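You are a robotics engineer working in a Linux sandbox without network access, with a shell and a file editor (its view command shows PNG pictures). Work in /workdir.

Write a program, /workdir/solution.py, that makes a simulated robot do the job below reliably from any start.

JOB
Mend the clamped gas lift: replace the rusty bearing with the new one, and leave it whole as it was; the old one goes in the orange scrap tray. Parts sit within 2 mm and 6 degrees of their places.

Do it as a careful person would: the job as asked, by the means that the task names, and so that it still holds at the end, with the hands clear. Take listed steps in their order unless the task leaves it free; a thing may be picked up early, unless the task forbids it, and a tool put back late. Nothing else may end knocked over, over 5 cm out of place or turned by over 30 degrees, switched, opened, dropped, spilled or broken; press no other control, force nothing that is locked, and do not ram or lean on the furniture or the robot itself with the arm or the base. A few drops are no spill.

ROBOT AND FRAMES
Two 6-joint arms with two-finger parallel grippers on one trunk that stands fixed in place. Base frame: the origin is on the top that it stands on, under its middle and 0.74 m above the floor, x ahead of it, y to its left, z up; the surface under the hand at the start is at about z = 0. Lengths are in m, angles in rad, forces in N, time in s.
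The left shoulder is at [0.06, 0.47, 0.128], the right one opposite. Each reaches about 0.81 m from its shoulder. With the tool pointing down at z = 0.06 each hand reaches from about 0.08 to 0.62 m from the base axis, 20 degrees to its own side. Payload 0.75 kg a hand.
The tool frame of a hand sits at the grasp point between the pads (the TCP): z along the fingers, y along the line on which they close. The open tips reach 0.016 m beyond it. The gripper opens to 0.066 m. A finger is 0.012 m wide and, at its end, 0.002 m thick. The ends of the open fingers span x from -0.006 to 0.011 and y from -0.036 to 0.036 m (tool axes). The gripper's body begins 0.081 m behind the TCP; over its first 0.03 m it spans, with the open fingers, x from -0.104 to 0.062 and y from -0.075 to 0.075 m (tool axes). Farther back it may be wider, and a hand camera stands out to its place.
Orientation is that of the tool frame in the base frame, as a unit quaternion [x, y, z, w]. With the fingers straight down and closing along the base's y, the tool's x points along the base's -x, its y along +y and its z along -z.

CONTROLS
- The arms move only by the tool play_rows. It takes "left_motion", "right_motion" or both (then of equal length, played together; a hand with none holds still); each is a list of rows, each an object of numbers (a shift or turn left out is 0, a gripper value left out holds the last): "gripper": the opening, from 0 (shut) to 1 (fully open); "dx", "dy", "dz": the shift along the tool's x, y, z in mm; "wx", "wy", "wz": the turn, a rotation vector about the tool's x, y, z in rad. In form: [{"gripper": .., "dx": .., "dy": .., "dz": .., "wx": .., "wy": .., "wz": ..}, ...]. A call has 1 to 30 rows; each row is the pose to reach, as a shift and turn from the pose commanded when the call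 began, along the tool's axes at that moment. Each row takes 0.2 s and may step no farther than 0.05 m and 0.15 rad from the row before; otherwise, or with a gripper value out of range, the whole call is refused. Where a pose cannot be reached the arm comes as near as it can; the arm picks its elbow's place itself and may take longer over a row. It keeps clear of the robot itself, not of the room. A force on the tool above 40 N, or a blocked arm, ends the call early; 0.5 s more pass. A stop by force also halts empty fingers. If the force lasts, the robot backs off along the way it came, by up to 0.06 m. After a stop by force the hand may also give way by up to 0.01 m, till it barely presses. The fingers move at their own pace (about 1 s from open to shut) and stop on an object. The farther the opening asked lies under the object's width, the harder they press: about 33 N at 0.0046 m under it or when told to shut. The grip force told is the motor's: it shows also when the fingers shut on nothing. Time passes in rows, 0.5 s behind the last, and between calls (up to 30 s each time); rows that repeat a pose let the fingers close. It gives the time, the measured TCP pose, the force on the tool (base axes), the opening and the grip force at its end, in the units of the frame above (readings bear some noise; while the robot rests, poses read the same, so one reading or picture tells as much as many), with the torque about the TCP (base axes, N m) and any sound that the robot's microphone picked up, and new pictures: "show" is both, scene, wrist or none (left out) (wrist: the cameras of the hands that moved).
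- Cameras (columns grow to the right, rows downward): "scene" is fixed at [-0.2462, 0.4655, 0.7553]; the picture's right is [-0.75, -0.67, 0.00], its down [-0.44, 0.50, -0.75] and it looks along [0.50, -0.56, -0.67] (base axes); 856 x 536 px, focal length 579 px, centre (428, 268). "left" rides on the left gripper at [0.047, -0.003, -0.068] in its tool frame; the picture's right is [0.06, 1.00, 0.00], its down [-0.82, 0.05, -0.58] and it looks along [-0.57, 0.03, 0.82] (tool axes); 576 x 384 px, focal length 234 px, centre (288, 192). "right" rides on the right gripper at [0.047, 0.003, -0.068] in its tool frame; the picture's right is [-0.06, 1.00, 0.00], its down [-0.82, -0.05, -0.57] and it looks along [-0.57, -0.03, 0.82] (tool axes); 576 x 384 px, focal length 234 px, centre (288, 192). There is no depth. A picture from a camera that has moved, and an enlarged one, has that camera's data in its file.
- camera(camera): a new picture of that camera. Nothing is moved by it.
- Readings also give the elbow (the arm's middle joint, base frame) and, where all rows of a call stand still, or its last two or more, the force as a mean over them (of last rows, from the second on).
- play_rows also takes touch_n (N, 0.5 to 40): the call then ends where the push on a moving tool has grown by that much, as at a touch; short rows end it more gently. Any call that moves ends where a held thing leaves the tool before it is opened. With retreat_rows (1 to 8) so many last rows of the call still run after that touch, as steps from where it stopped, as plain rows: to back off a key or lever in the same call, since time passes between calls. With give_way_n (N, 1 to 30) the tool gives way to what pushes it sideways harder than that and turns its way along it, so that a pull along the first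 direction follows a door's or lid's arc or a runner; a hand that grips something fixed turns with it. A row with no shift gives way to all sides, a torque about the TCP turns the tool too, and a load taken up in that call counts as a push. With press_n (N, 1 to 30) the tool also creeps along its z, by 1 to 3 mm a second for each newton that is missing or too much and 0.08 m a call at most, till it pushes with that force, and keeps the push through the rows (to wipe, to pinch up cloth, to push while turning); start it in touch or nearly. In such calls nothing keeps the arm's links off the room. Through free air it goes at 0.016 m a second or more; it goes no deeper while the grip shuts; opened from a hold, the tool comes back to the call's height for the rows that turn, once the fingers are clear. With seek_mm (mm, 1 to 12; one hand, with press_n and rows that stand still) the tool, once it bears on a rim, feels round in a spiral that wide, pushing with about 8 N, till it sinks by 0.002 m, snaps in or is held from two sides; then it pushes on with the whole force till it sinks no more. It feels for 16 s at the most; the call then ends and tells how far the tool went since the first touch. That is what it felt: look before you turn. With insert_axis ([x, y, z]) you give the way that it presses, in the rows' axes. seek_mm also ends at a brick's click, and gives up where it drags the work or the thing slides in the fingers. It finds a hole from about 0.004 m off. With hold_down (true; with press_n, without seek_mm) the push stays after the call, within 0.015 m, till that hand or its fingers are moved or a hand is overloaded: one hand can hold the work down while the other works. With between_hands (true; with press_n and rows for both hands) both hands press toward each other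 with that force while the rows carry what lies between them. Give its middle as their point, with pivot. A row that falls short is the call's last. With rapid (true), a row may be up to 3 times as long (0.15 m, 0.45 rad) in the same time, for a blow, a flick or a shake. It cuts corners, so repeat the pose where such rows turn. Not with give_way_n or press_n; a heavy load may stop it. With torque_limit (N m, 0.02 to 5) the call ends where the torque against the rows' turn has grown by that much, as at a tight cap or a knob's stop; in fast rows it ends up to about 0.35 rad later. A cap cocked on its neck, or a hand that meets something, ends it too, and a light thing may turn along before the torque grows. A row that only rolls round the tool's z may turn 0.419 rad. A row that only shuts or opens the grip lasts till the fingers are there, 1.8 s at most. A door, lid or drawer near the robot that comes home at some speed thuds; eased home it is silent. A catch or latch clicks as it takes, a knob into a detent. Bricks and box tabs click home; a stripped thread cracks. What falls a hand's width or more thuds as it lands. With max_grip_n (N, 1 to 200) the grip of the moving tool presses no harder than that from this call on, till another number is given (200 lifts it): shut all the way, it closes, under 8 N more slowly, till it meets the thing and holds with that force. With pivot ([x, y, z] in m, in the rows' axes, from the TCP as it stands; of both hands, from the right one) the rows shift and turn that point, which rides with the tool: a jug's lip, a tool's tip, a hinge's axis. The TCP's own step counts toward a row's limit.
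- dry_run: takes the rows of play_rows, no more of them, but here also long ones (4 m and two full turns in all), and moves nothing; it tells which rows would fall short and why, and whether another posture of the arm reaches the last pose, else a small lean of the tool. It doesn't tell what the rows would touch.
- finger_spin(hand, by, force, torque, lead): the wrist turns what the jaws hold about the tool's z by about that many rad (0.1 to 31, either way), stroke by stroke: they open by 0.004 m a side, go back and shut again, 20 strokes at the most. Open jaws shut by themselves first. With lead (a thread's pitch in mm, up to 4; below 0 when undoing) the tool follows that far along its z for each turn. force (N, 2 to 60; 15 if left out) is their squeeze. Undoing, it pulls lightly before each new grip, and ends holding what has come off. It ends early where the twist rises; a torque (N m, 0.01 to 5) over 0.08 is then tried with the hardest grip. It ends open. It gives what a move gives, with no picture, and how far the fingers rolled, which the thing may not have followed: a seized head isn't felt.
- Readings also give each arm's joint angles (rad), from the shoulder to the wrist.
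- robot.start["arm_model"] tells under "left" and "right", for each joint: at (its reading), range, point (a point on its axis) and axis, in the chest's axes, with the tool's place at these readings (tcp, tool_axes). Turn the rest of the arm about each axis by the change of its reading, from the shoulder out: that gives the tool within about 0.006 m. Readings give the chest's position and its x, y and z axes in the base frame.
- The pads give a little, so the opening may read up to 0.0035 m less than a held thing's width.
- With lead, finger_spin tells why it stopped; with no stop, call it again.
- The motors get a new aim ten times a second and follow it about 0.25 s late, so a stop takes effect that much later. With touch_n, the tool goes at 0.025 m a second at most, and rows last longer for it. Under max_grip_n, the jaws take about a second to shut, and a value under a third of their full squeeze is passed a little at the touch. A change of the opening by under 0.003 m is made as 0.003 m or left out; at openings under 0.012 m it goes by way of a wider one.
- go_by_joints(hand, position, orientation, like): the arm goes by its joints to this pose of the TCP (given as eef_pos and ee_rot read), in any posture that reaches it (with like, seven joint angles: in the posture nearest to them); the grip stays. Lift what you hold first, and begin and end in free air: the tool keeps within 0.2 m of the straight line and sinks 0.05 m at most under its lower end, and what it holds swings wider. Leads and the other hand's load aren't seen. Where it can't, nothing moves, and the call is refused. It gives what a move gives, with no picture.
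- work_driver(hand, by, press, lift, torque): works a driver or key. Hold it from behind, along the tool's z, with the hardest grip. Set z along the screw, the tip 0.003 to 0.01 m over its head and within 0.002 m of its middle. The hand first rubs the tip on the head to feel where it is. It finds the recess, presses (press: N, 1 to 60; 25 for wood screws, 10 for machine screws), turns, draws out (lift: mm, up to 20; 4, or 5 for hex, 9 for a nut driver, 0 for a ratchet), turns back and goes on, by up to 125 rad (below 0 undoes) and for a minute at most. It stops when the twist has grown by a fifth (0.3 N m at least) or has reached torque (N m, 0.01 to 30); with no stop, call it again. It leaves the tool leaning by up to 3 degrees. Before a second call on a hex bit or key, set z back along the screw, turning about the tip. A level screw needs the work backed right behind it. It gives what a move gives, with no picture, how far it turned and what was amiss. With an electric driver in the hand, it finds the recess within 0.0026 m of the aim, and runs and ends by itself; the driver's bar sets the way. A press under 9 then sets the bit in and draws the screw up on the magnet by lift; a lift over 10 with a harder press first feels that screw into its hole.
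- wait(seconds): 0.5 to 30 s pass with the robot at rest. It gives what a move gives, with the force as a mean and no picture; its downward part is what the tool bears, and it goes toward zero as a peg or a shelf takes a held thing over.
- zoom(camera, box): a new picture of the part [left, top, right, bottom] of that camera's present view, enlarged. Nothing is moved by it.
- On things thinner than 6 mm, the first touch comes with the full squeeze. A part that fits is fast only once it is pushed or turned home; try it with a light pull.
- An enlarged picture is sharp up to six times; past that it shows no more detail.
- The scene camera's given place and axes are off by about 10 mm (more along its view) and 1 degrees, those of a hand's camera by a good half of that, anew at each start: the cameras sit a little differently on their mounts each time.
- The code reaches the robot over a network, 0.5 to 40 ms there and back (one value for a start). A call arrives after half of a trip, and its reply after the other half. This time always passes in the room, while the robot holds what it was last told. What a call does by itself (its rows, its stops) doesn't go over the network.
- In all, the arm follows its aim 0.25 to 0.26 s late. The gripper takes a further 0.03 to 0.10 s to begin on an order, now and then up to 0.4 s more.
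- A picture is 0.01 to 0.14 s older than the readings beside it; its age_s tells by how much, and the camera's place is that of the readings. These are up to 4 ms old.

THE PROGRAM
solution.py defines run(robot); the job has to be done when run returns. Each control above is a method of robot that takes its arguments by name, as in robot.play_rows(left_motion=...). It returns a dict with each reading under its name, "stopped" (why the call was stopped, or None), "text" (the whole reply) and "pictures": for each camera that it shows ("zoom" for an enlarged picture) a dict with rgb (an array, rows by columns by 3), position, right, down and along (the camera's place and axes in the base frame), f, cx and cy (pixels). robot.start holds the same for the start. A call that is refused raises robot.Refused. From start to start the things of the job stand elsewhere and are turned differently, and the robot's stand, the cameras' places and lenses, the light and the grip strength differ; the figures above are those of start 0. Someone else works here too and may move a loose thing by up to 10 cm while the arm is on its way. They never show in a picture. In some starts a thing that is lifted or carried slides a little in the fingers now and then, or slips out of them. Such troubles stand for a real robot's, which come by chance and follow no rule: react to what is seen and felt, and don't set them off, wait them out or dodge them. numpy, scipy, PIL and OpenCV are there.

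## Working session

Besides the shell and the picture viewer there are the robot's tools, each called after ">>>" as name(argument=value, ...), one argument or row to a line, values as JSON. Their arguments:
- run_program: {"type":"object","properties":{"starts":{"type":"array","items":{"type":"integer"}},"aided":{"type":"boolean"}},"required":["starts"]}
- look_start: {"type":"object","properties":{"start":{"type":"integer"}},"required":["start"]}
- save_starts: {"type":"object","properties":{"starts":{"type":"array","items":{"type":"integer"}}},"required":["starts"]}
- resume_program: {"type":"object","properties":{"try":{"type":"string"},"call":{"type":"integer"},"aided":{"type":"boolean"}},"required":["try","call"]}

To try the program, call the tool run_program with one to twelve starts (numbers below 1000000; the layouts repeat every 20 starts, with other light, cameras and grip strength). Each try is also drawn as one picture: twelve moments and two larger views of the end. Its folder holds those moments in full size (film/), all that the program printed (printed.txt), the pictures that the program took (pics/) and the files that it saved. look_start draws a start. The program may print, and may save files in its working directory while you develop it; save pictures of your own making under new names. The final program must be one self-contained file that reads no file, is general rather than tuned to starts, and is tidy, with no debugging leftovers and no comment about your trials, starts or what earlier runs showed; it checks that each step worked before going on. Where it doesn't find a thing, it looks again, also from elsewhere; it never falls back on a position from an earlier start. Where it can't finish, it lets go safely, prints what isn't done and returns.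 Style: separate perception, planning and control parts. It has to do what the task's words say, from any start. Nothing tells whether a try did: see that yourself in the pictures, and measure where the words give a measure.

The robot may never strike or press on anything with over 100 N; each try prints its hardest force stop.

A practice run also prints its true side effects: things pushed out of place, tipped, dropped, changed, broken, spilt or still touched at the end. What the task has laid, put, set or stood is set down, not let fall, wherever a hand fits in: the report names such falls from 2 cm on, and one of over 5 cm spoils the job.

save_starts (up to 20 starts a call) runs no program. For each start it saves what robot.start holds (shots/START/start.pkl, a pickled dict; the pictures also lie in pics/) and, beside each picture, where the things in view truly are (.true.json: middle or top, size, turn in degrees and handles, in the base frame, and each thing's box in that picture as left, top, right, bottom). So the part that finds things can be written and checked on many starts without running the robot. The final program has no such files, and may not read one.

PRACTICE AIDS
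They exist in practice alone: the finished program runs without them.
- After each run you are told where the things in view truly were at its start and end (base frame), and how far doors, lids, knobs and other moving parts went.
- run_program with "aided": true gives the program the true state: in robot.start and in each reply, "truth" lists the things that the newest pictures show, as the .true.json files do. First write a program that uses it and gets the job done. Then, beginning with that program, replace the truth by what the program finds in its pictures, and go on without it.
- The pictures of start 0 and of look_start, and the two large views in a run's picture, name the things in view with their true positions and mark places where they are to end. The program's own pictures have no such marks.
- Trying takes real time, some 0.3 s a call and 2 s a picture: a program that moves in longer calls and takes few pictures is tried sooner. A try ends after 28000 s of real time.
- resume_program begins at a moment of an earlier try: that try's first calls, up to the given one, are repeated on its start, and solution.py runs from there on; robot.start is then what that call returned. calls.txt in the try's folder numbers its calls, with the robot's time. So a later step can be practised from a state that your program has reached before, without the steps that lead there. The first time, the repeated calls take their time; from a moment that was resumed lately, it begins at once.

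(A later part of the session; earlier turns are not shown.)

View /tmp/m0.png

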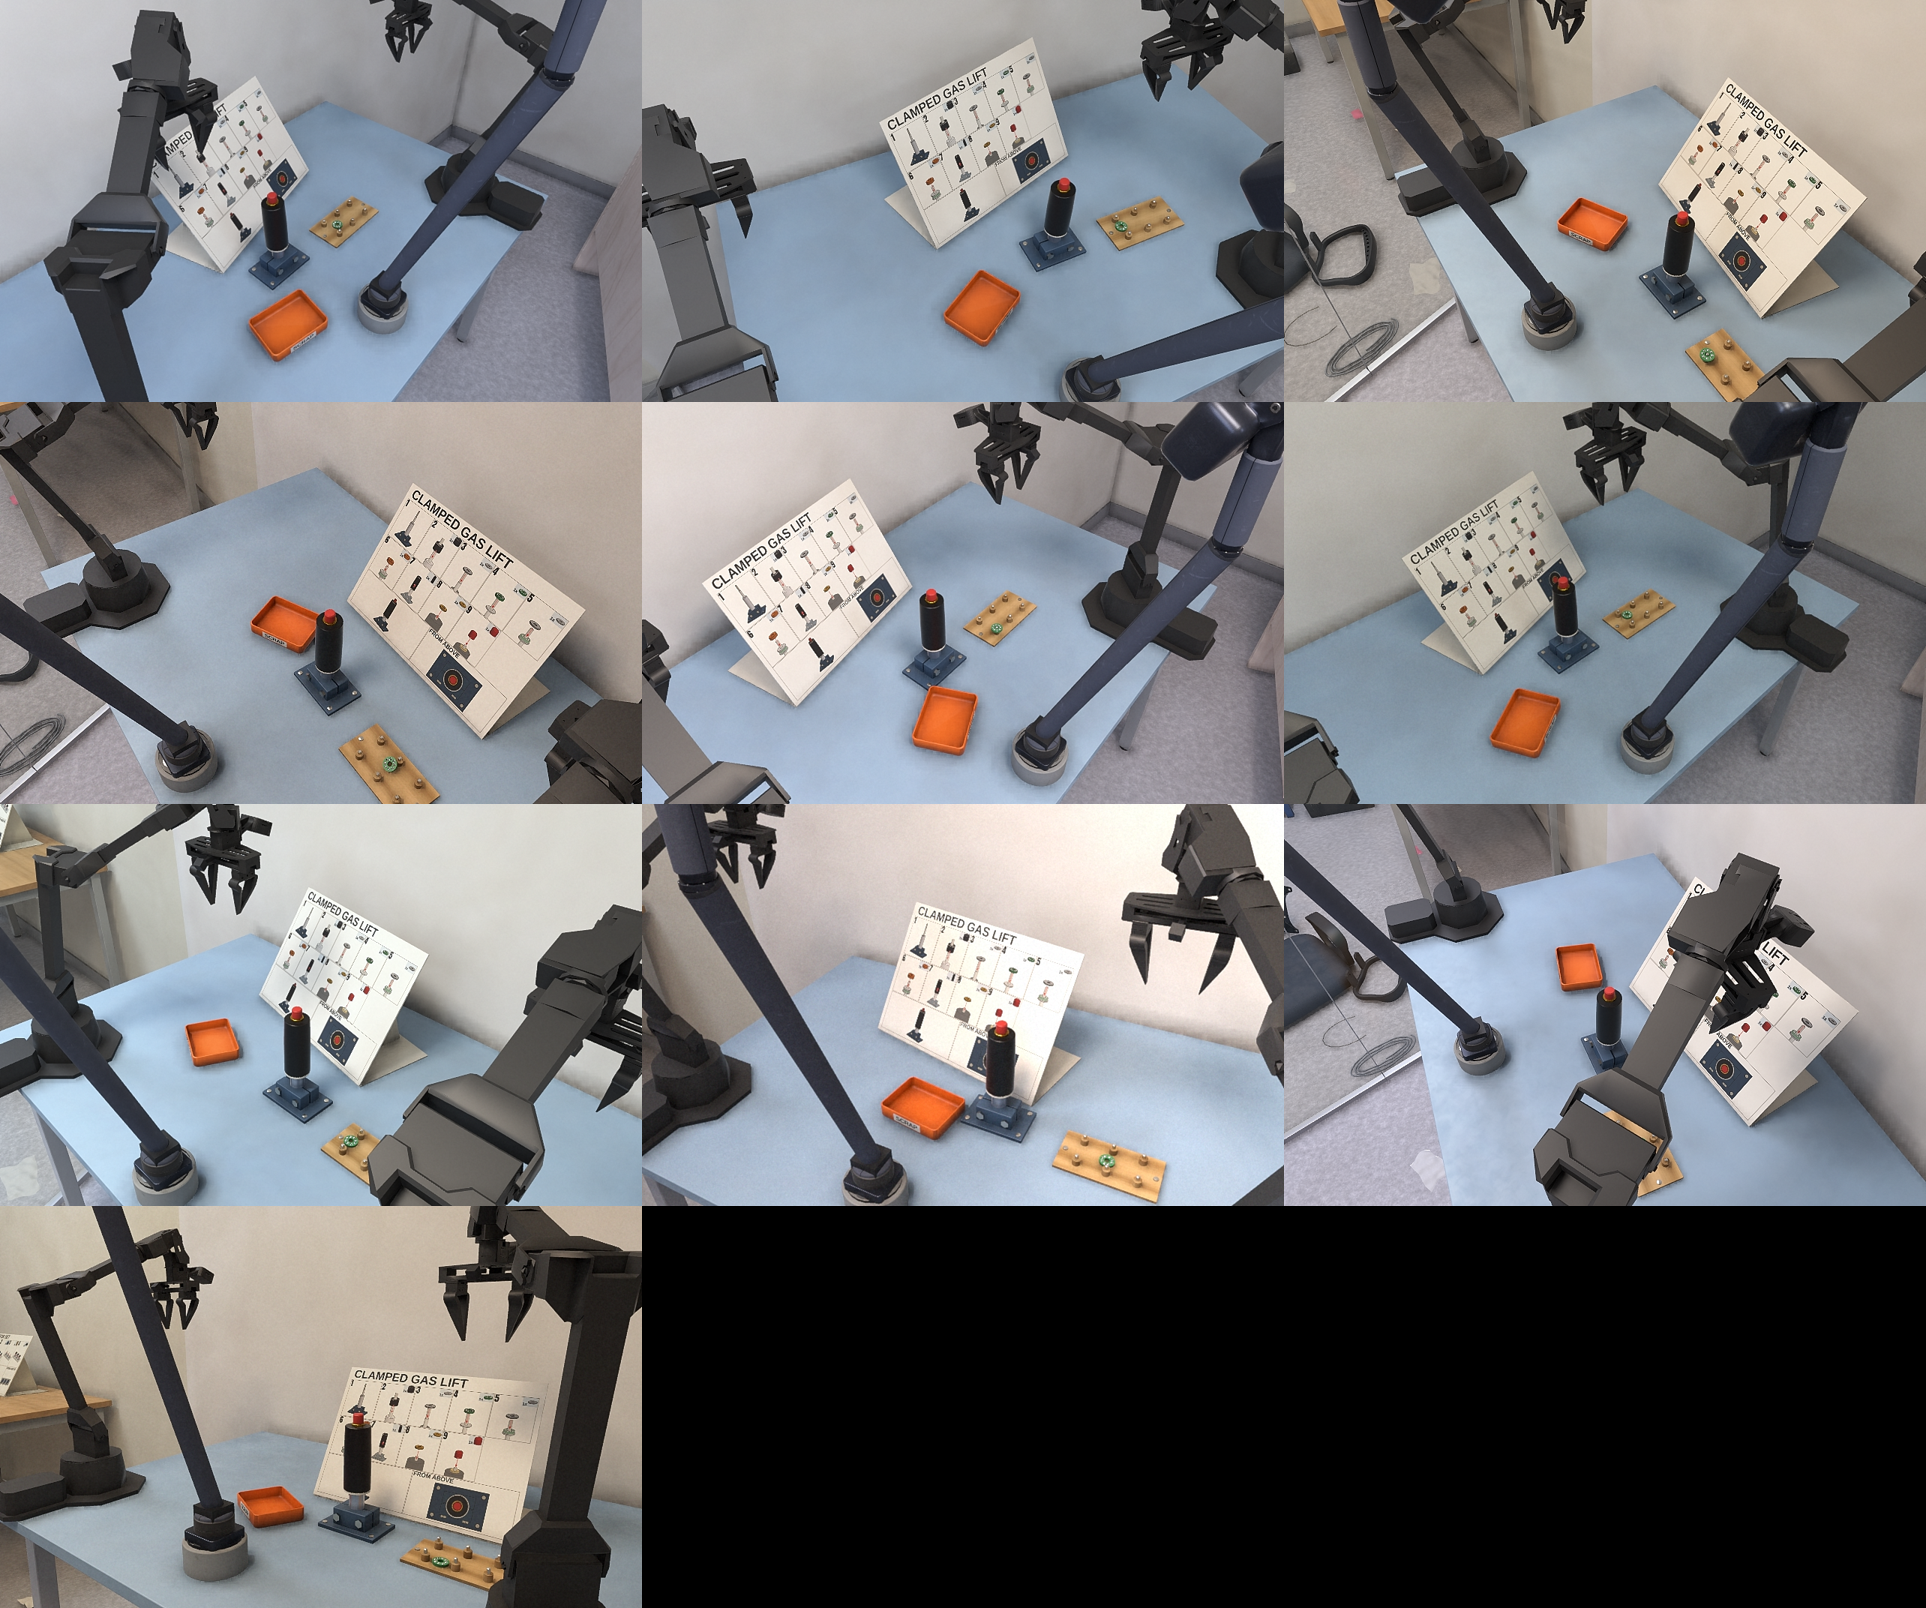

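View /tmp/m1.png

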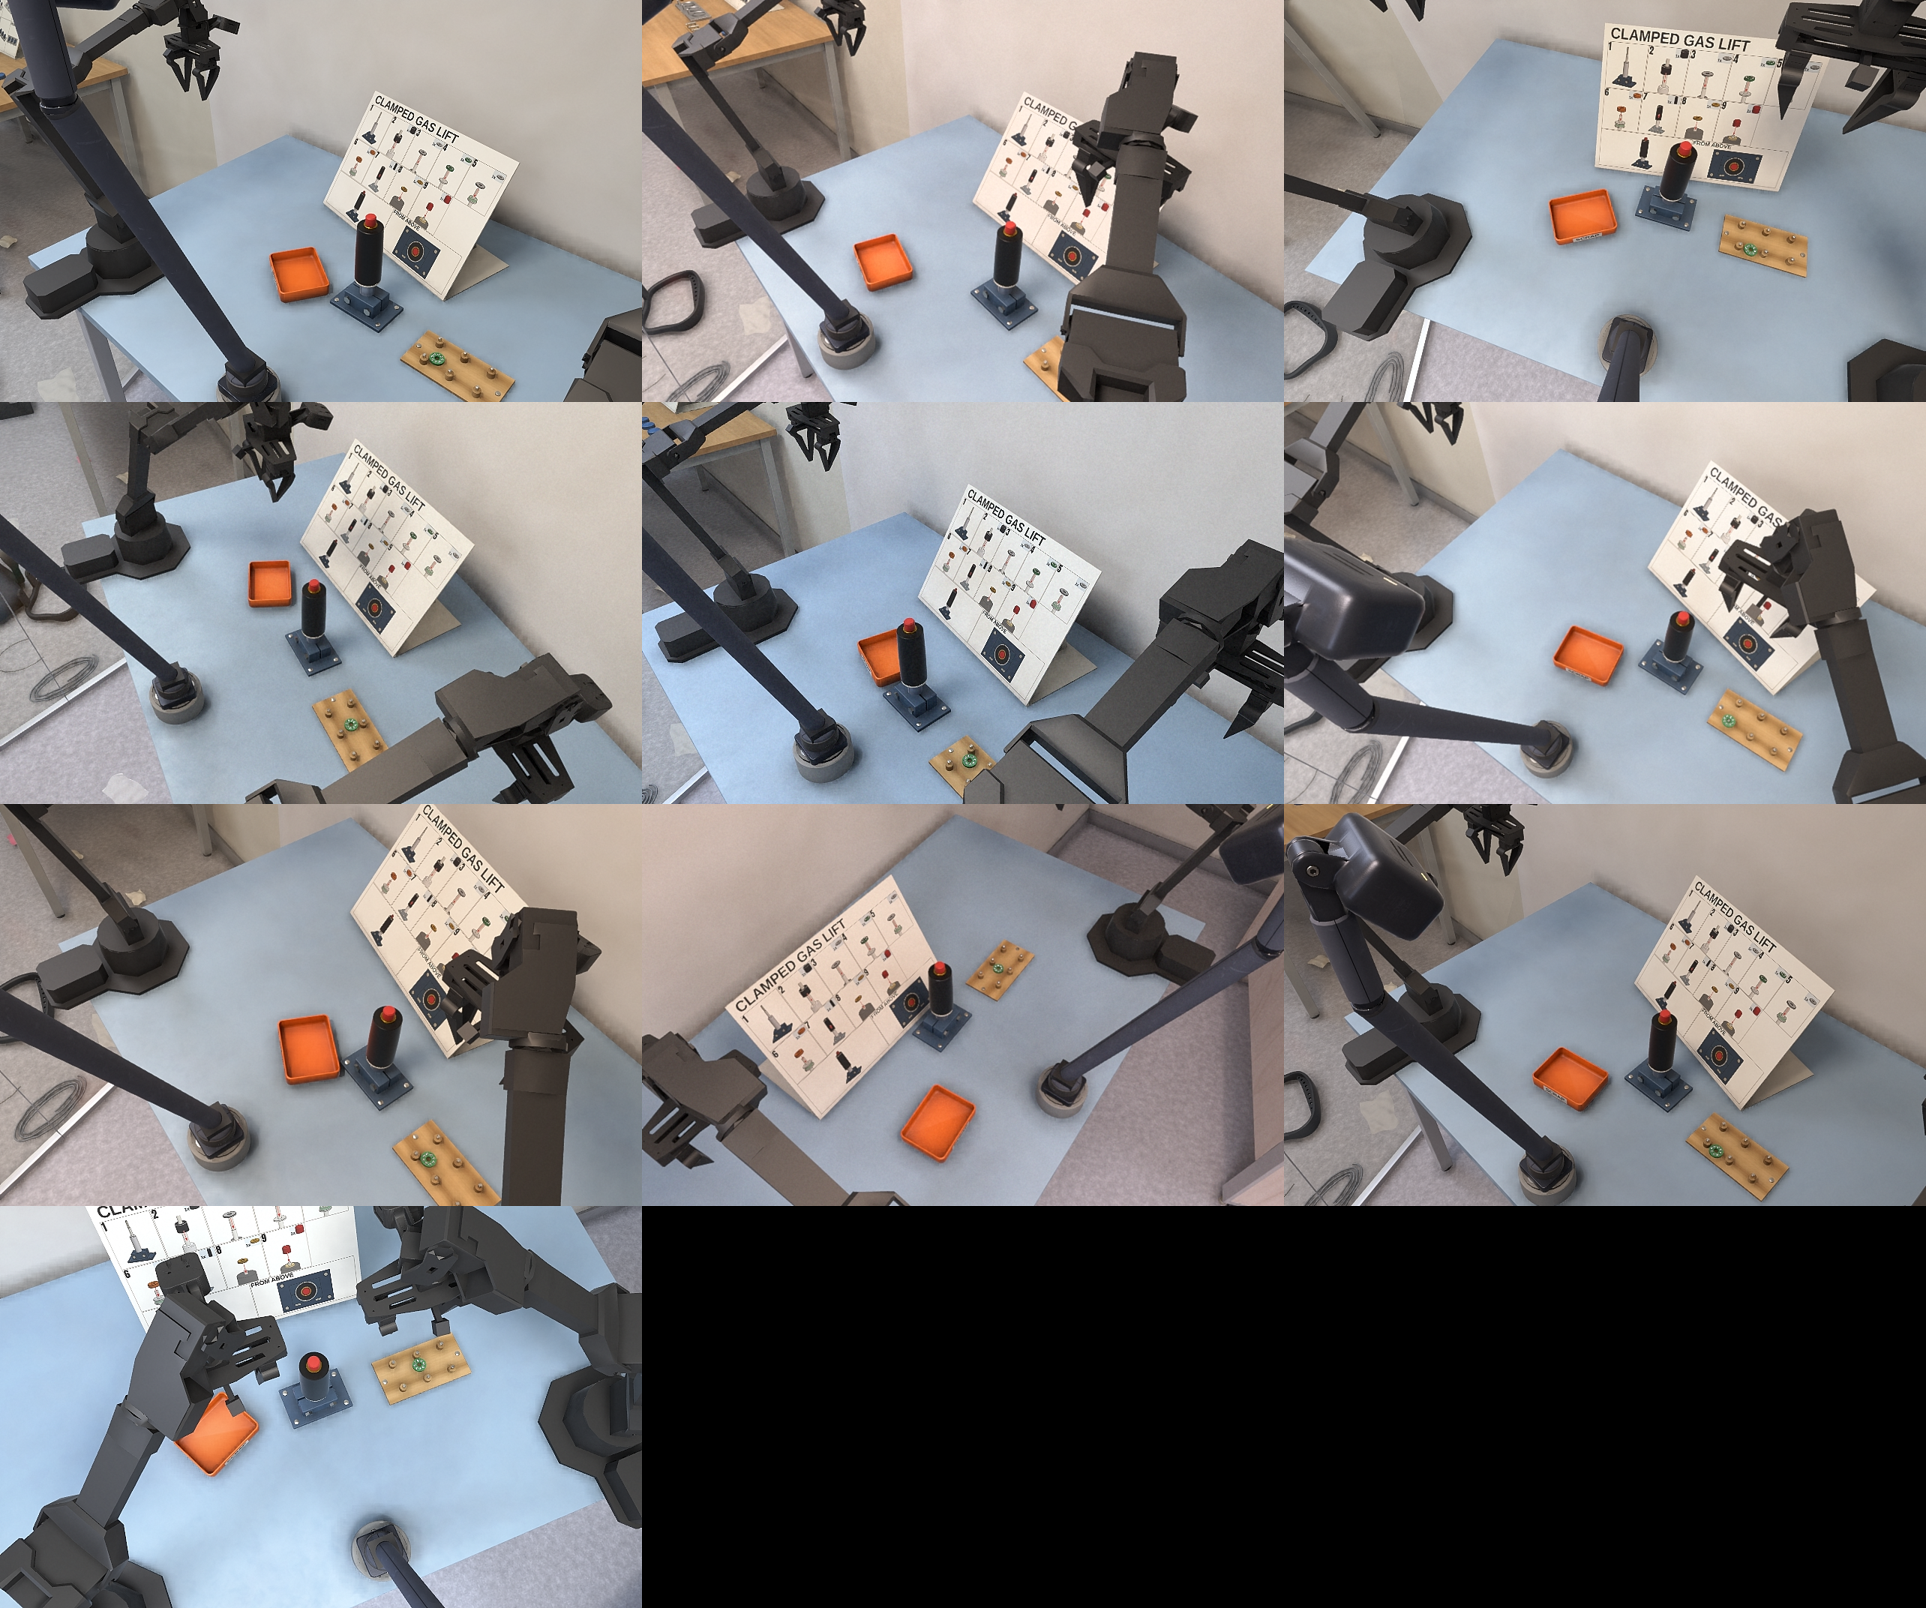

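```bash
cd /workdir; cat > solution.py <<'EOF'
import numpy as np
from PIL import Image
def proj(c,p):
    d=np.array(p)-c['position']; z=d@c['along']
    return c['cx']+c['f']*(d@c['right'])/z, c['cy']+c['f']*(d@c['down'])/z
def run(robot):
    print([a for a in dir(robot) if not a.startswith('_')])
    print(robot.start.get('truth'))
    boxes=[[360,120,600,280],[360,150,480,230],[440,160,560,240],[490,175,610,255],[340,205,460,285],[420,220,540,300],[340,260,560,380],[430,270,530,340],[410,360,540,450],[530,420,720,536]]
    for i,b in enumerate(boxes):
        r=robot.zoom(camera='scene',box=b)
        p=r['pictures']['zoom']
        print({k:(v if k!='rgb' else v.shape) for k,v in p.items()}, r['text'])
        Image.fromarray(p['rgb']).save(f'z{i}.png')
EOF
```

```text
(no output)
```

>>> run_program(
  starts=[7],
  aided=true,
)

```text
start 7: the program ran to its end; ended at 2 s after 10 calls; force stops 0; side effects: none; picture: runs/002_start7/film.png
truly, at the start (base frame, m): new bearing middle [0.229, -0.306, 0.01], turned -103.0 degrees; outer tube middle [0.25, -0.1, 0.133], turned -90.0 degrees; brass washer middle [0.25, -0.1, 0.196], turned -90.0 degrees; retaining cap middle [0.25, -0.1, 0.207], turned -90.0 degrees; orange scrap tray top [0.203, 0.033, 0.004], turned -97.0 degrees
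truly, at the end (base frame, m): new bearing middle [0.229, -0.306, 0.01], turned -103.0 degrees; outer tube middle [0.25, -0.1, 0.133], turned -90.0 degrees; brass washer middle [0.25, -0.1, 0.196], turned -90.0 degrees; retaining cap middle [0.25, -0.1, 0.207], turned -90.0 degrees; orange scrap tray top [0.203, 0.033, 0.004], turned -97.0 degrees
6, 3)} 6.70 times; it has an f, cx and cy of its own
{'position': array([-0.4454, -0.3867,  0.7299]), 'right': array([ 0.4579, -0.889 ,  0.    ]), 'down': array([-0.4838, -0.2492, -0.8389]), 'along': array([ 0.7458,  0.3841, -0.5442]), 'f': 4913.6, 'cx': -54.4, 'cy': 723.6, 'age_s': 0.023, 'rgb': (536, 856, 3)} 6.70 times; it has an f, cx and cy of its own
{'position': array([-0.4454, -0.3867,  0.7299]), 'right': array([ 0.4579, -0.889 ,  0.    ]), 'down': array([-0.4838, -0.2492, -0.8389]), 'along': array([ 0.7458,  0.3841, -0.5442]), 'f': 4913.6, 'cx': -389.4, 'cy': 623.1, 'age_s': 0.03, 'rgb': (536, 856, 3)} 6.70 times; it has an f, cx and cy of its own
{'position': array([-0.4454, -0.3867,  0.7299]), 'right': array([ 0.4579, -0.889 ,  0.    ]), 'down': array([-0.4838, -0.2492, -0.8389]), 'along': array([ 0.7458,  0.3841, -0.5442]), 'f': 4913.6, 'cx': 615.6, 'cy': 422.1, 'age_s': 0.046, 'rgb': (536, 856, 3)} 6.70 times; it has an f, cx and cy of its own
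{'position': array([-0.4454, -0.3867,  0.7299]), 'right': array([ 0.4579, -0.889 ,  0.    ]), 'down': array([-0.4838, -0.2492, -0.8389]), 'along': array([ 0.7458,  0.3841, -0.5442]), 'f': 4913.6, 'cx': 79.6, 'cy': 321.6, 'age_s': 0.042, 'rgb': (536, 856, 3)} 6.70 times; it has an f, cx and cy of its own
{'position': array([-0.4454, -0.3867,  0.7299]), 'right': array([ 0.4579, -0.889 ,  0.    ]), 'down': array([-0.4838, -0.2492, -0.8389]), 'along': array([ 0.7458,  0.3841, -0.5442]), 'f': 2853.5, 'cx': 342.4, 'cy': 65.7, 'age_s': 0.048, 'rgb': (536, 856, 3)} 3.89 times; it has an f, cx and cy of its own
{'position': array([-0.4454, -0.3867,  0.7299]), 'right': array([ 0.4579, -0.889 ,  0.    ]), 'down': array([-0.4838, -0.2492, -0.8389]), 'along': array([ 0.7458,  0.3841, -0.5442]), 'f': 5615.5, 'cx': 29.8, 'cy': -15.3, 'age_s': 0.03, 'rgb': (536, 856, 3)} 7.66 times; it has an f, cx and cy of its own
{'position': array([-0.4454, -0.3867,  0.7299]), 'right': array([ 0.4579, -0.889 ,  0.    ]), 'down': array([-0.4838, -0.2492, -0.8389]), 'along': array([ 0.7458,  0.3841, -0.5442]), 'f': 4367.6, 'cx': 148.1, 'cy': -547.9, 'age_s': 0.023, 'rgb': (536, 856, 3)} 5.96 times; it has an f, cx and cy of its own
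{'position': array([-0.4454, -0.3867,  0.7299]), 'right': array([ 0.4579, -0.889 ,  0.    ]), 'down': array([-0.4838, -0.2492, -0.8389]), 'along': array([ 0.7458,  0.3841, -0.5442]), 'f': 3304.0, 'cx': -459.5, 'cy': -671.4, 'age_s': 0.039, 'rgb': (536, 856, 3)} 4.51 times; it has an f, cx and cy of its own
```

```bash
cd /workdir; ls runs/002_start7 runs/002_start7/*/; head -5 runs/002_start7/printed.txt; cat runs/002_start7/calls.txt; cat > /workdir/mont.py <<'EOF'
import sys
from PIL import Image, ImageDraw
def mont(files,out,cols=2,w=None):
    ims=[Image.open(f).convert('RGB') for f in files]
    if w: ims=[m.resize((w,int(m.height*w/m.width)),Image.LANCZOS) for m in ims]
    cw=max(m.width for m in ims); ch=max(m.height for m in ims)
    rows=(len(ims)+cols-1)//cols
    W=Image.new('RGB',(cw*cols,ch*rows))
    d=ImageDraw.Draw(W)
    for i,m in enumerate(ims):
        W.paste(m,((i%cols)*cw,(i//cols)*ch))
        d.text(((i%cols)*cw+3,(i//cols)*ch+3),'/'.join(files[i].split('/')[-1:]),fill=(255,255,0))
    W.save(out)
if __name__=='__main__':
    mont(sys.argv[4:],sys.argv[1],int(sys.argv[2]),int(sys.argv[3]) or None)
EOF
python3 mont.py /tmp/a.png 2 0 runs/002_start7/z[0-5].png;python3 mont.py /tmp/b.png 2 0 runs/002_start7/z[6-9].png
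```

```text
runs/002_start7:
calls.txt
film
film.png
pics
printed.txt
solution.py
z0.png
z1.png
z2.png
z3.png
z4.png
z5.png
z6.png
z7.png
z8.png
z9.png

runs/002_start7/film/:
00_0s.png
01_0s.png
02_0s.png
03_0s.png
04_0s.png
05_0s.png
06_2s.png
07_2s.png
08_2s.png
09_2s.png
10_2s.png
11_2s.png

runs/002_start7/pics/:
000_left.json
000_left.png
000_right.json
000_right.png
000_scene.json
000_scene.png
001_zoom.json
001_zoom.png
002_zoom.json
002_zoom.png
003_zoom.json
003_zoom.png
004_zoom.json
004_zoom.png
005_zoom.json
005_zoom.png
006_zoom.json
006_zoom.png
007_zoom.json
007_zoom.png
008_zoom.json
008_zoom.png
009_zoom.json
009_zoom.png
010_zoom.json
010_zoom.png
['Refused', 'start']
[{'name': 'new bearing', 'centre': [0.229, -0.306, 0.01], 'size': [0.026, 0.025, 0.007], 'yaw': -103.0, 'tilt': 0, 'foot_top_z': [0.006, 0.013]}, {'name': 'outer tube', 'centre': [0.25, -0.1, 0.133], 'size': [0.05, 0.049, 0.121], 'yaw': -90.0, 'tilt': 0, 'foot_top_z': [0.073, 0.194]}, {'name': 'brass washer', 'centre': [0.25, -0.1, 0.196], 'size': [0.024, 0.024, 0.004], 'yaw': -90.0, 'tilt': 0, 'foot_top_z': [0.194, 0.198]}, {'name': 'retaining cap', 'centre': [0.25, -0.1, 0.207], 'size': [0.019, 0.018, 0.016], 'yaw': -90.0, 'tilt': 0, 'foot_top_z': [0.199, 0.215]}, {'name': 'orange scrap tray', 'top': [0.203, 0.033, 0.004], 'size': [0.116, 0.086], 'yaw': -97.0}]
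{'position': array([-0.4454, -0.3867,  0.7299]), 'right': array([ 0.4579, -0.889 ,  0.    ]), 'down': array([-0.4838, -0.2492, -0.8389]), 'along': array([ 0.7458,  0.3841, -0.5442]), 'f': 2456.8, 'cx': 253.8, 'cy': 495.8, 'age_s': 0.021, 'rgb': (536, 856, 3)} 3.35 times; it has an f, cx and cy of its own
{'position': array([-0.4454, -0.3867,  0.7299]), 'right': array([ 0.4579, -0.889 ,  0.    ]), 'down': array([-0.4838, -0.2492, -0.8389]), 'along': array([ 0.7458,  0.3841, -0.5442]), 'f': 4913.6, 'cx': 481.6, 'cy': 790.6, 'age_s': 0.027, 'rgb': (536, 856, 3)} 6.70 times; it has an f, cx and cy of its own
{'position': array([-0.4454, -0.3867,  0.7299]), 'right': array([ 0.4579, -0.889 ,  0.    ]), 'down': array([-0.4838, -0.2492, -0.8389]), 'along': array([ 0.7458,  0.3841, -0.5442]), 'f': 4913.6, 'cx': -54.4, 'cy': 723.6, 'age_s': 0.023, 'rgb': (536, 856, 3)} 6.70 times; it has an f, cx and cy of its own
1 0.0 s zoom
2 0.3 s zoom
3 0.5 s zoom
4 0.7 s zoom
5 1.0 s zoom
6 1.2 s zoom
7 1.5 s zoom
8 1.7 s zoom
9 2.0 s zoom
10 2.2 s zoom
```

View /tmp/a.png

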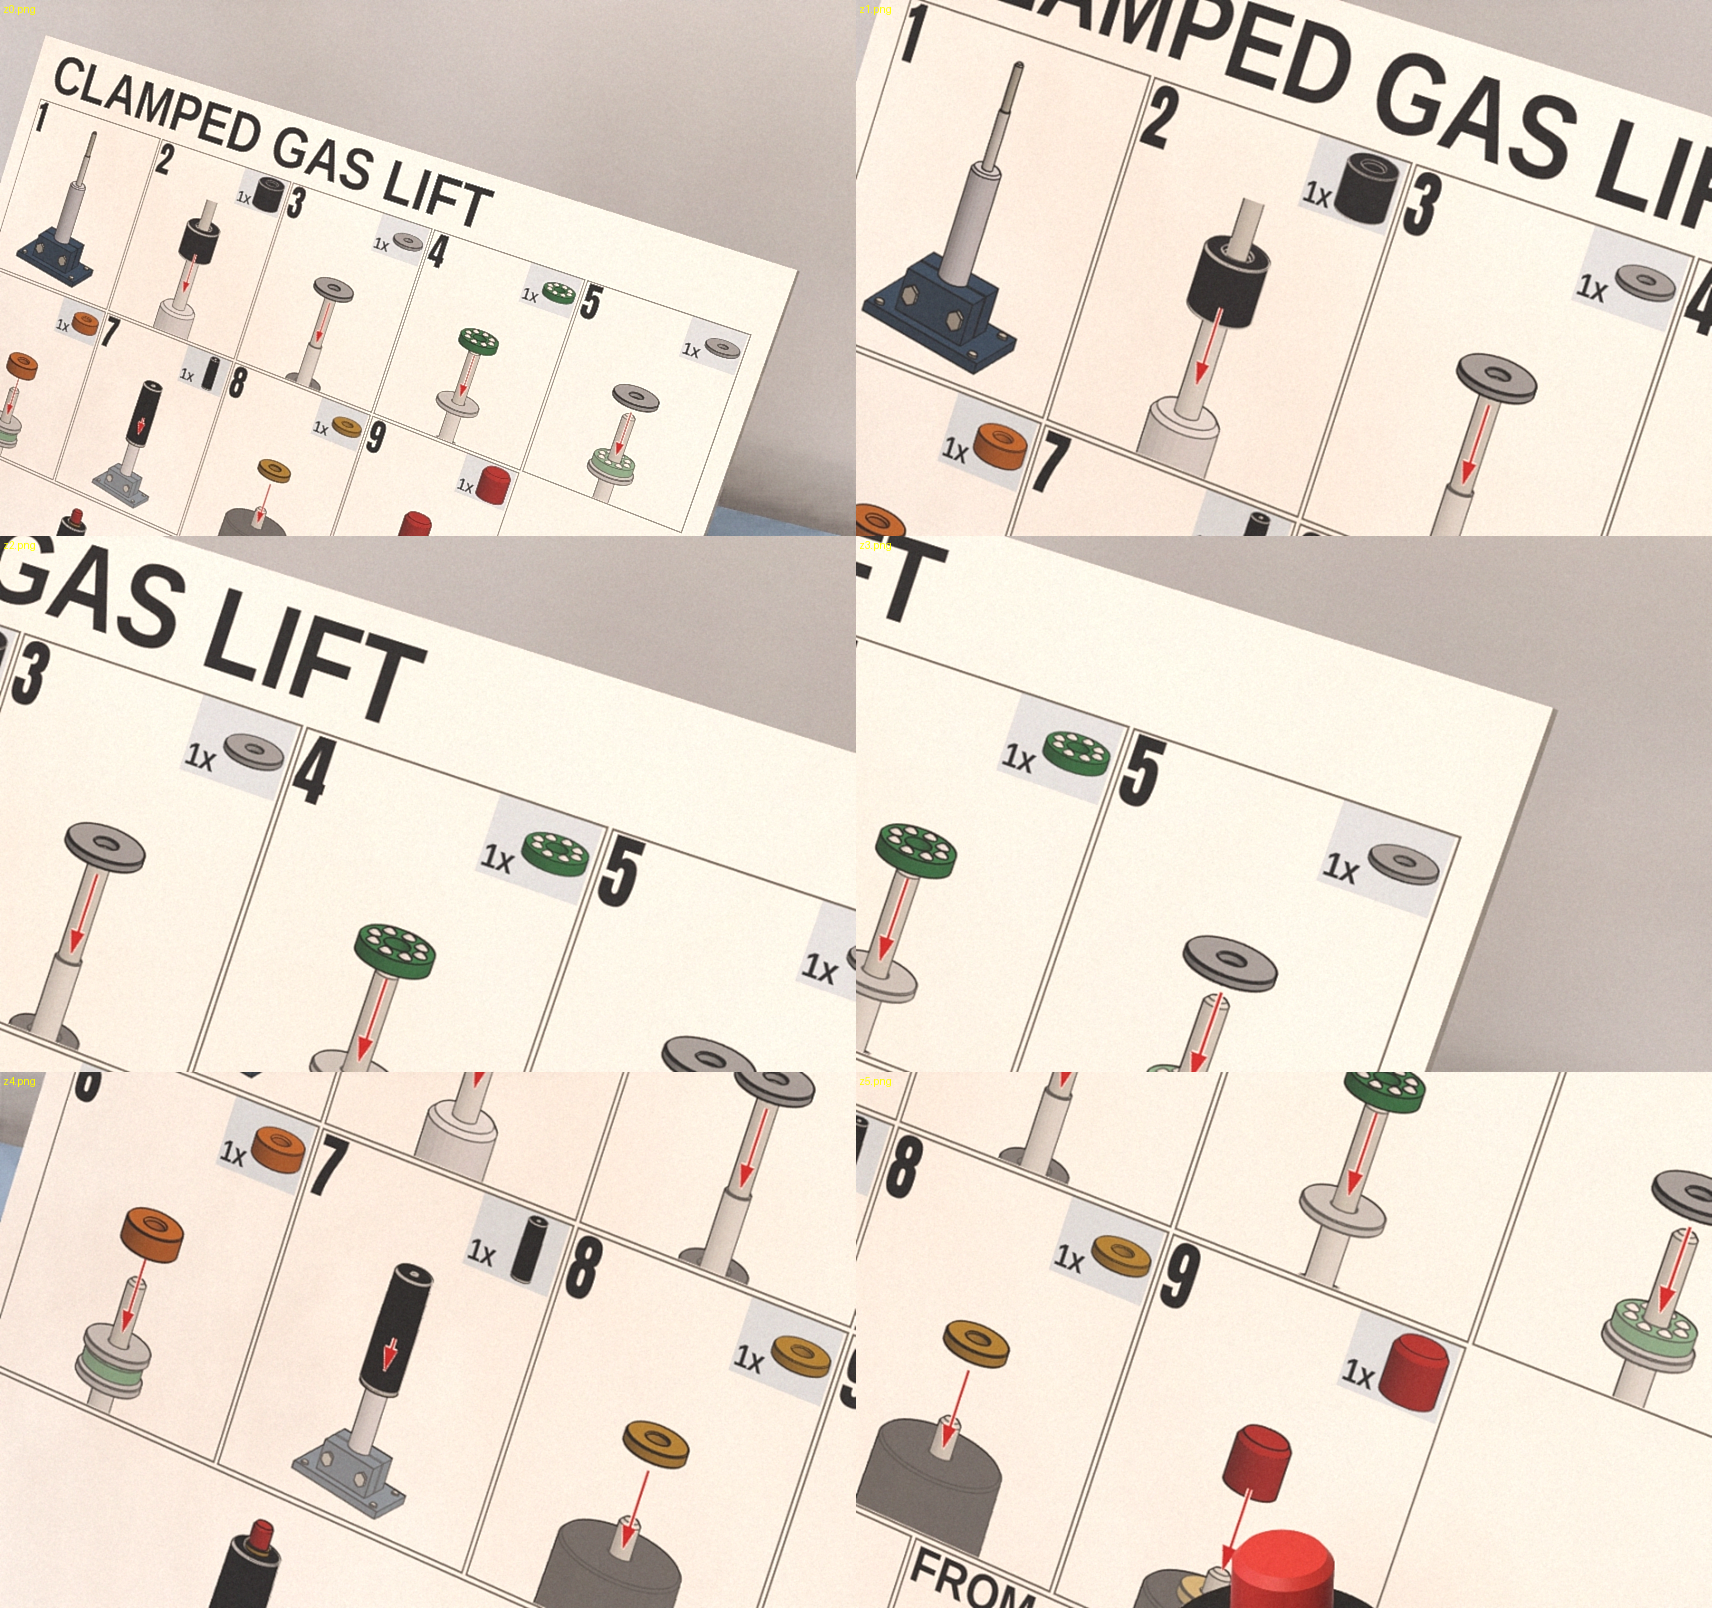

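View /tmp/b.png

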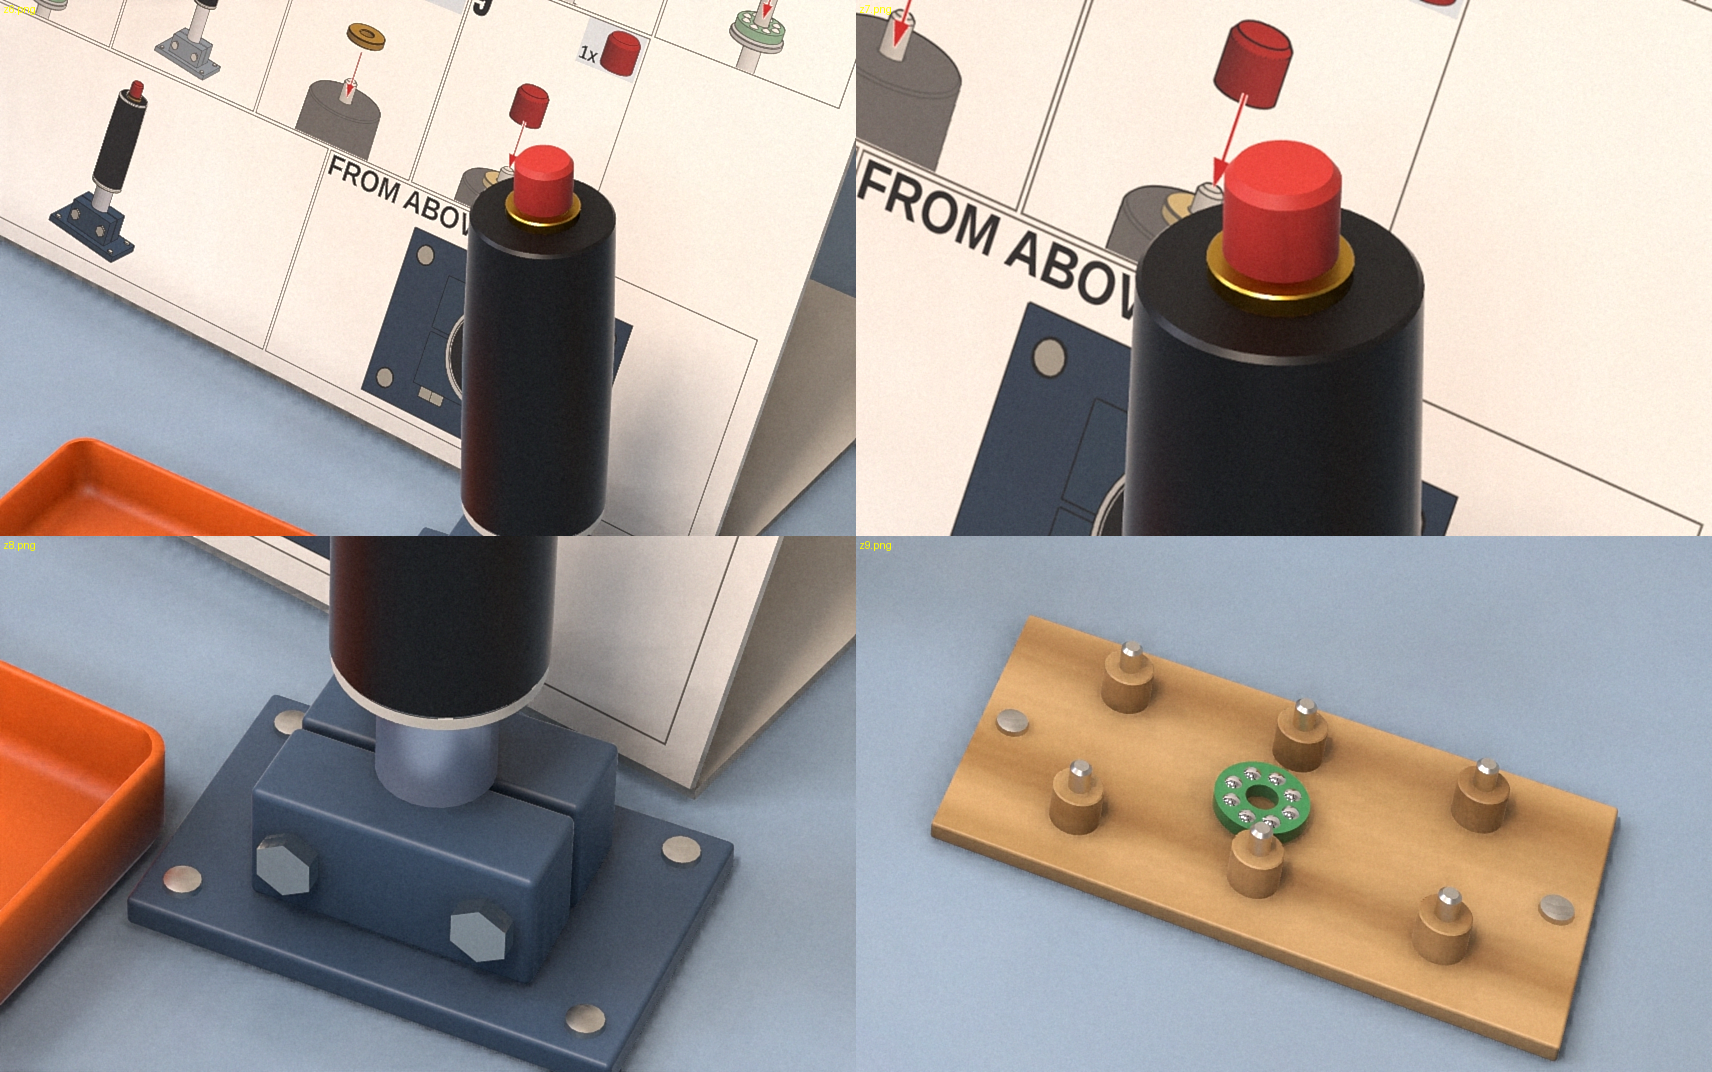

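```bash
cd /workdir; mkdir -p dev; cat > dev/kin.py <<'EOF'
import numpy as np, pickle
from scipy.spatial.transform import Rotation as Rot
class Chain:
    def __init__(s,m,chest):
        s.at=np.array(m['at']); s.rng=np.array(m['range']); s.pt=np.array(m['point'])+chest; s.ax=np.array(m['axis'])
        s.tcp=np.array(m['tcp'])+chest; s.R=np.array(m['tool_axes']).T
        s.R=Rot.from_matrix(s.R).as_matrix()
        s.idx=[i for i in range(7) if np.linalg.norm(s.ax[i])>.5]
    def fk(s,q):
        R=np.eye(3); t=np.zeros(3); P=[];A=[]
        for i in s.idx:
            P.append(R@s.pt[i]+t); A.append(R@s.ax[i])
            r=Rot.from_rotvec(s.ax[i]/np.linalg.norm(s.ax[i])*(q[i]-s.at[i])).as_matrix()
            t=t+R@(s.pt[i]-r@s.pt[i]); R=R@r
        return R@s.tcp+t,R@s.R,np.array(P),np.array(A)
    def ik(s,p,R,q0):
        q=np.array(q0,float)
        for _ in range(100):
            p1,R1,P,A=s.fk(q)
            e=np.r_[p-p1,0.2*Rot.from_matrix(R@R1.T).as_rotvec()]
            if np.linalg.norm(e)<1e-5: break
            J=np.vstack([np.cross(A,p1-P).T,0.2*A.T])
            d=np.linalg.solve(J.T@J+1e-4*np.eye(6),J.T@e)
            d*=min(1,0.3/np.abs(d).max())
            q[s.idx]+=d
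            q=np.clip(q,s.rng[:,0],s.rng[:,1])
        return q,np.linalg.norm(e)
def tool(az,pitch,top=True):
    z=np.array([np.sin(pitch)*np.cos(az),np.sin(pitch)*np.sin(az),-np.cos(pitch)])
    x=np.array([np.cos(pitch)*np.cos(az),np.cos(pitch)*np.sin(az),np.sin(pitch)])*(1 if top else -1)
    return np.c_[x,np.cross(z,x),z]
if __name__=='__main__':
    np.set_printoptions(precision=3,suppress=True,linewidth=200)
    s=pickle.load(open('/workdir/shots/0/start.pkl','rb'))
    for h,sy in(('right',-.47),('left',.47)):
        c=Chain(s['arm_model'][h],np.array(s['chest position']))
        print(c.fk(s[h+'_joint angles'])[:2])
        for L in [(.25,.05,.25),(.3,0,.25),(.3,-.1,.25),(.25,-.1,.25),(.25,-.1,.17),(.25,-.2,.03),(.23,-.31,.03)]:
            az=np.arctan2(L[1]-sy,L[0]-.06)
            for psi in(-20,20):
                best=None
                for j7 in(-2.7,2.7):
                    q0=np.array([az*(1 if h=='right' else -1),.2,0,1.,0,1.,j7])
                    q,e=c.ik(np.array(L),tool(az+np.radians(psi),np.radians(30)),q0)
                    if best is None or e<best[1]: best=q,e
                print(h,L,psi,best)
EOF
python3 dev/kin.py
```

```text
(array([ 0.3  , -0.47 ,  0.325]), array([[-1.   ,  0.001, -0.014],
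       [ 0.001,  1.   ,  0.   ],
       [ 0.014, -0.   , -1.   ]]))
right (0.25, 0.05, 0.25) -20 (array([ 1.294,  0.367,  0.   ,  1.084, -0.221,  1.214, -2.693]), np.float64(4.759829430849695e-07))
right (0.25, 0.05, 0.25) 20 (array([1.146, 0.367, 0.   , 1.084, 0.221, 1.214, 2.69 ]), np.float64(4.779865441523168e-07))
right (0.3, 0, 0.25) -20 (array([ 1.177,  0.265,  0.   ,  1.237, -0.228,  1.165, -2.676]), np.float64(3.40020061440569e-07))
right (0.3, 0, 0.25) 20 (array([1.02 , 0.265, 0.   , 1.237, 0.228, 1.165, 2.673]), np.float64(3.408951951836466e-07))
right (0.3, -0.1, 0.25) -20 (array([ 1.093, -0.035,  0.   ,  1.63 , -0.248,  1.078, -2.63 ]), np.float64(2.542726901582674e-06))
right (0.3, -0.1, 0.25) 20 (array([ 0.897, -0.035,  0.   ,  1.63 ,  0.248,  1.079,  2.628]), np.float64(2.565260723373068e-06))
right (0.25, -0.1, 0.25) -20 (array([ 1.201, -0.117,  0.   ,  1.722, -0.253,  1.071, -2.619]), np.float64(8.606622351011176e-08))
right (0.25, -0.1, 0.25) 20 (array([ 0.99 , -0.117,  0.   ,  1.722,  0.253,  1.071,  2.616]), np.float64(8.732757729778804e-08))
right (0.25, -0.1, 0.17) -20 (array([ 1.201, -0.073,  0.   ,  1.945, -0.307,  0.814, -2.528]), np.float64(4.985473715195521e-06))
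right (0.25, -0.1, 0.17) 20 (array([ 0.99 , -0.073,  0.   ,  1.945,  0.307,  0.814,  2.525]), np.float64(4.969309620960572e-06))
right (0.25, -0.2, 0.03) -20 (array([ 1.1  , -0.052,  0.   ,  2.486, -0.807,  0.334, -1.93 ]), np.float64(1.5656638793574706e-06))
right (0.25, -0.2, 0.03) 20 (array([ 0.813, -0.051,  0.   ,  2.486,  0.808,  0.334,  1.926]), np.float64(1.5347716985592907e-06))
right (0.23, -0.31, 0.03) -20 (array([ 0.993, -0.369,  0.   ,  2.797, -0.834,  0.384, -1.823]), np.float64(2.646007858308861e-06))
right (0.23, -0.31, 0.03) 20 (array([ 0.514, -0.368,  0.   ,  2.796,  0.835,  0.385,  1.819]), np.float64(2.6319523571476e-06))
(array([0.3  , 0.188, 0.365]), array([[-1.   ,  0.003, -0.008],
       [ 0.003,  1.   ,  0.01 ],
       [ 0.008,  0.01 , -1.   ]]))
left (0.25, 0.05, 0.25) -20 (array([1.053, 0.031, 0.   , 1.551, 0.244, 1.09 , 2.637]), np.float64(1.5744169632099358e-06))
left (0.25, 0.05, 0.25) 20 (array([ 1.239,  0.031,  0.   ,  1.552, -0.244,  1.09 , -2.64 ]), np.float64(1.5713619022891878e-06))
left (0.3, 0, 0.25) -20 (array([1.02 , 0.265, 0.   , 1.237, 0.228, 1.165, 2.673]), np.float64(3.410056142928466e-07))
left (0.3, 0, 0.25) 20 (array([ 1.177,  0.265,  0.   ,  1.238, -0.228,  1.165, -2.676]), np.float64(3.403002833884544e-07))
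left (0.3, -0.1, 0.25) -20 (array([1.107, 0.761, 0.   , 0.404, 0.204, 1.491, 2.76 ]), np.float64(3.5438665490154454e-06))
left (0.3, -0.1, 0.25) 20 (array([ 1.237,  0.761,  0.   ,  0.405, -0.203,  1.491, -2.763]), np.float64(3.4935058572005957e-06))
left (0.25, -0.1, 0.25) -20 (array([1.181, 0.604, 0.   , 0.692, 0.209, 1.363, 2.731]), np.float64(9.33154293726916e-06))
left (0.25, -0.1, 0.25) 20 (array([ 1.316,  0.604,  0.   ,  0.693, -0.208,  1.363, -2.734]), np.float64(9.280096995638664e-06))
left (0.25, -0.1, 0.17) -20 (array([1.181, 0.553, 0.   , 1.049, 0.234, 1.065, 2.66 ]), np.float64(4.853648603209489e-06))
left (0.25, -0.1, 0.17) 20 (array([ 1.316,  0.553,  0.   ,  1.049, -0.233,  1.064, -2.662]), np.float64(4.839815638227427e-06))
left (0.25, -0.2, 0.03) -20 (array([1.238, 1.222, 0.   , 0.204, 0.213, 1.204, 2.708]), np.float64(0.01948721314578046))
left (0.25, -0.2, 0.03) 20 (array([ 1.351,  1.222,  0.   ,  0.204, -0.213,  1.203, -2.71 ]), np.float64(0.019463317098334147))
left (0.23, -0.31, 0.03) -20 (array([1.309, 1.222, 0.   , 0.109, 0.178, 1.119, 2.742]), np.float64(0.10579010371792676))
left (0.23, -0.31, 0.03) 20 (array([ 1.403,  1.222,  0.   ,  0.109, -0.178,  1.119, -2.745]), np.float64(0.10579509166177005))
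```

```bash
cd /workdir; cat > dev/lib0.py <<'EOF'
import numpy as np, pickle, json
from scipy.spatial.transform import Rotation as Rot
from PIL import Image
np.set_printoptions(precision=4,suppress=True,linewidth=200)
def tool(az,pitch,top=True):
    z=np.array([np.sin(pitch)*np.cos(az),np.sin(pitch)*np.sin(az),-np.cos(pitch)])
    x=np.array([np.cos(pitch)*np.cos(az),np.cos(pitch)*np.sin(az),np.sin(pitch)])*(1 if top else -1)
    return np.c_[x,np.cross(z,x),z]
def proj(c,p):
    d=np.array(p)-c['position']; z=d@c['along']
    return np.array([c['cx']+c['f']*(d@c['right'])/z, c['cy']+c['f']*(d@c['down'])/z])
LOG=[]
class Arm:
    def __init__(s,robot,h):
        s.robot=robot; s.h=h; s.take(robot.start); s.cp=s.p.copy(); s.cR=s.R.copy()
    def take(s,r):
        s.r=r; s.p=np.array(r[s.h+'_eef_pos']); s.R=Rot.from_quat(r[s.h+'_ee_rot']).as_matrix(); s.q=np.array(r[s.h+'_joint angles']); s.F=np.array(r[s.h+'_ft_force']); s.w=r[s.h+'_grip_width']
    def joints(s,p,R,like=None):
        kw={} if like is None else dict(like=list(map(float,like)))
        r=s.robot.go_by_joints(hand=s.h,position=list(map(float,p)),orientation=list(map(float,Rot.from_matrix(R).as_quat())),**kw)
        s.take(r); s.cp=np.array(p,float); s.cR=R.copy(); return r
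    def cmd(s,p,R=None,step=0.02,grip=None,n=None,extra=0,**kw):
        R=s.cR if R is None else R
        d=s.cR.T@(np.array(p)-s.cp); w=Rot.from_matrix(s.cR.T@R).as_rotvec()
        if n is None: n=max(1,int(np.ceil(max(np.linalg.norm(d)/step,np.linalg.norm(w)/0.12))))
        rows=[]
        for i in list(range(1,n+1))+[n]*extra:
            a=i/n; row=dict(zip(('dx','dy','dz','wx','wy','wz'),map(float,np.r_[d*1000*a,w*a])))
            if grip is not None: row['gripper']=grip
            rows.append(row)
        r=s.robot.play_rows(**{s.h+'_motion':rows},**kw)
        s.take(r); s.cp=np.array(p,float); s.cR=R.copy()
        return r
    def show(s,tag=''):
        print(tag,s.h,'t',s.r['t'],'p',s.p,'err mm',((s.p-s.cp)*1000).round(1),'rot',np.degrees(Rot.from_matrix(s.R@s.cR.T).as_rotvec()).round(2),'q',s.q,'F',s.F,'w',s.w,s.r['stopped'])
def shot(robot,name,cam,box=None):
    r=robot.camera(camera=cam) if box is None else robot.zoom(camera=cam,box=[float(b) for b in box])
    p=r['pictures'][cam if box is None else 'zoom']
    Image.fromarray(p['rgb']).save(name+'.png')
    json.dump({k:np.array(v).tolist() for k,v in p.items() if k!='rgb'},open(name+'.json','w'))
    return p
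def box(c,hw,asp=2/3): return [c[0]-hw,c[1]-hw*asp,c[0]+hw,c[1]+hw*asp]
def truth(r,name):
    for t in r.get('truth',[]):
        if t['name']==name and 'centre' in t: return np.array(t['centre'])
EOF
cat > dev/e1.py <<'EOF'
def run(robot):
    A=Arm(robot,'right'); B=Arm(robot,'left')
    L=truth(robot.start,'retaining cap')
    az=np.arctan2(L[1]+.47,L[0]-.06)
    R=tool(az+np.radians(20),np.radians(30))
    r=A.joints(L+[0,0,.08],R,like=[az,.2,0,1.2,.2,1.1,2.6]); print(r['text']); A.show()
    p=shot(robot,'a0','right')
    r=A.cmd(L+[0,0,.04]); print(r['text']); A.show()
    p=shot(robot,'a1','right')
    c=proj(p,L+[0,0,.008]); print(c)
    shot(robot,'a2','right',box(c,72))
    sc=robot.start['pictures']['scene']
    shot(robot,'s0','scene',box(proj(sc,L+[0,0,.03]),71))
    k=0
    for ax in range(3):
        for sg in (1,-1,):
            for i in range(8):
                d=np.zeros(3); d[ax]=sg*0.001
                A.cmd(A.cp+d); A.show(f'step {ax} {sg}')
                if i in (3,7):
                    shot(robot,f'b{k:02d}','right',box(c,72)); k+=1
    A.cmd(A.cp,grip=0.,n=1); A.show()
    shot(robot,'a3','right')
    shot(robot,'s1','scene',box(proj(sc,L+[0,0,.03]),71))
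    A.cmd(A.cp,grip=0.45,n=1); A.show()
    shot(robot,'a4','right')
    az=np.arctan2(L[1]-.47,L[0]-.06)
    Rl=tool(az,np.radians(55),False)
    B.joints(L+[0,0,.04]-0.1*np.array([np.cos(az),np.sin(az),0]),Rl,like=[-az,0,0,1.2,0,.5,0]); B.show()
    p=shot(robot,'l0','left')
    shot(robot,'l1','left',box(proj(p,A.p),96))
    shot(robot,'s2','scene')
EOF
cat dev/lib0.py dev/e1.py > solution.py
```

```text
(no output)
```

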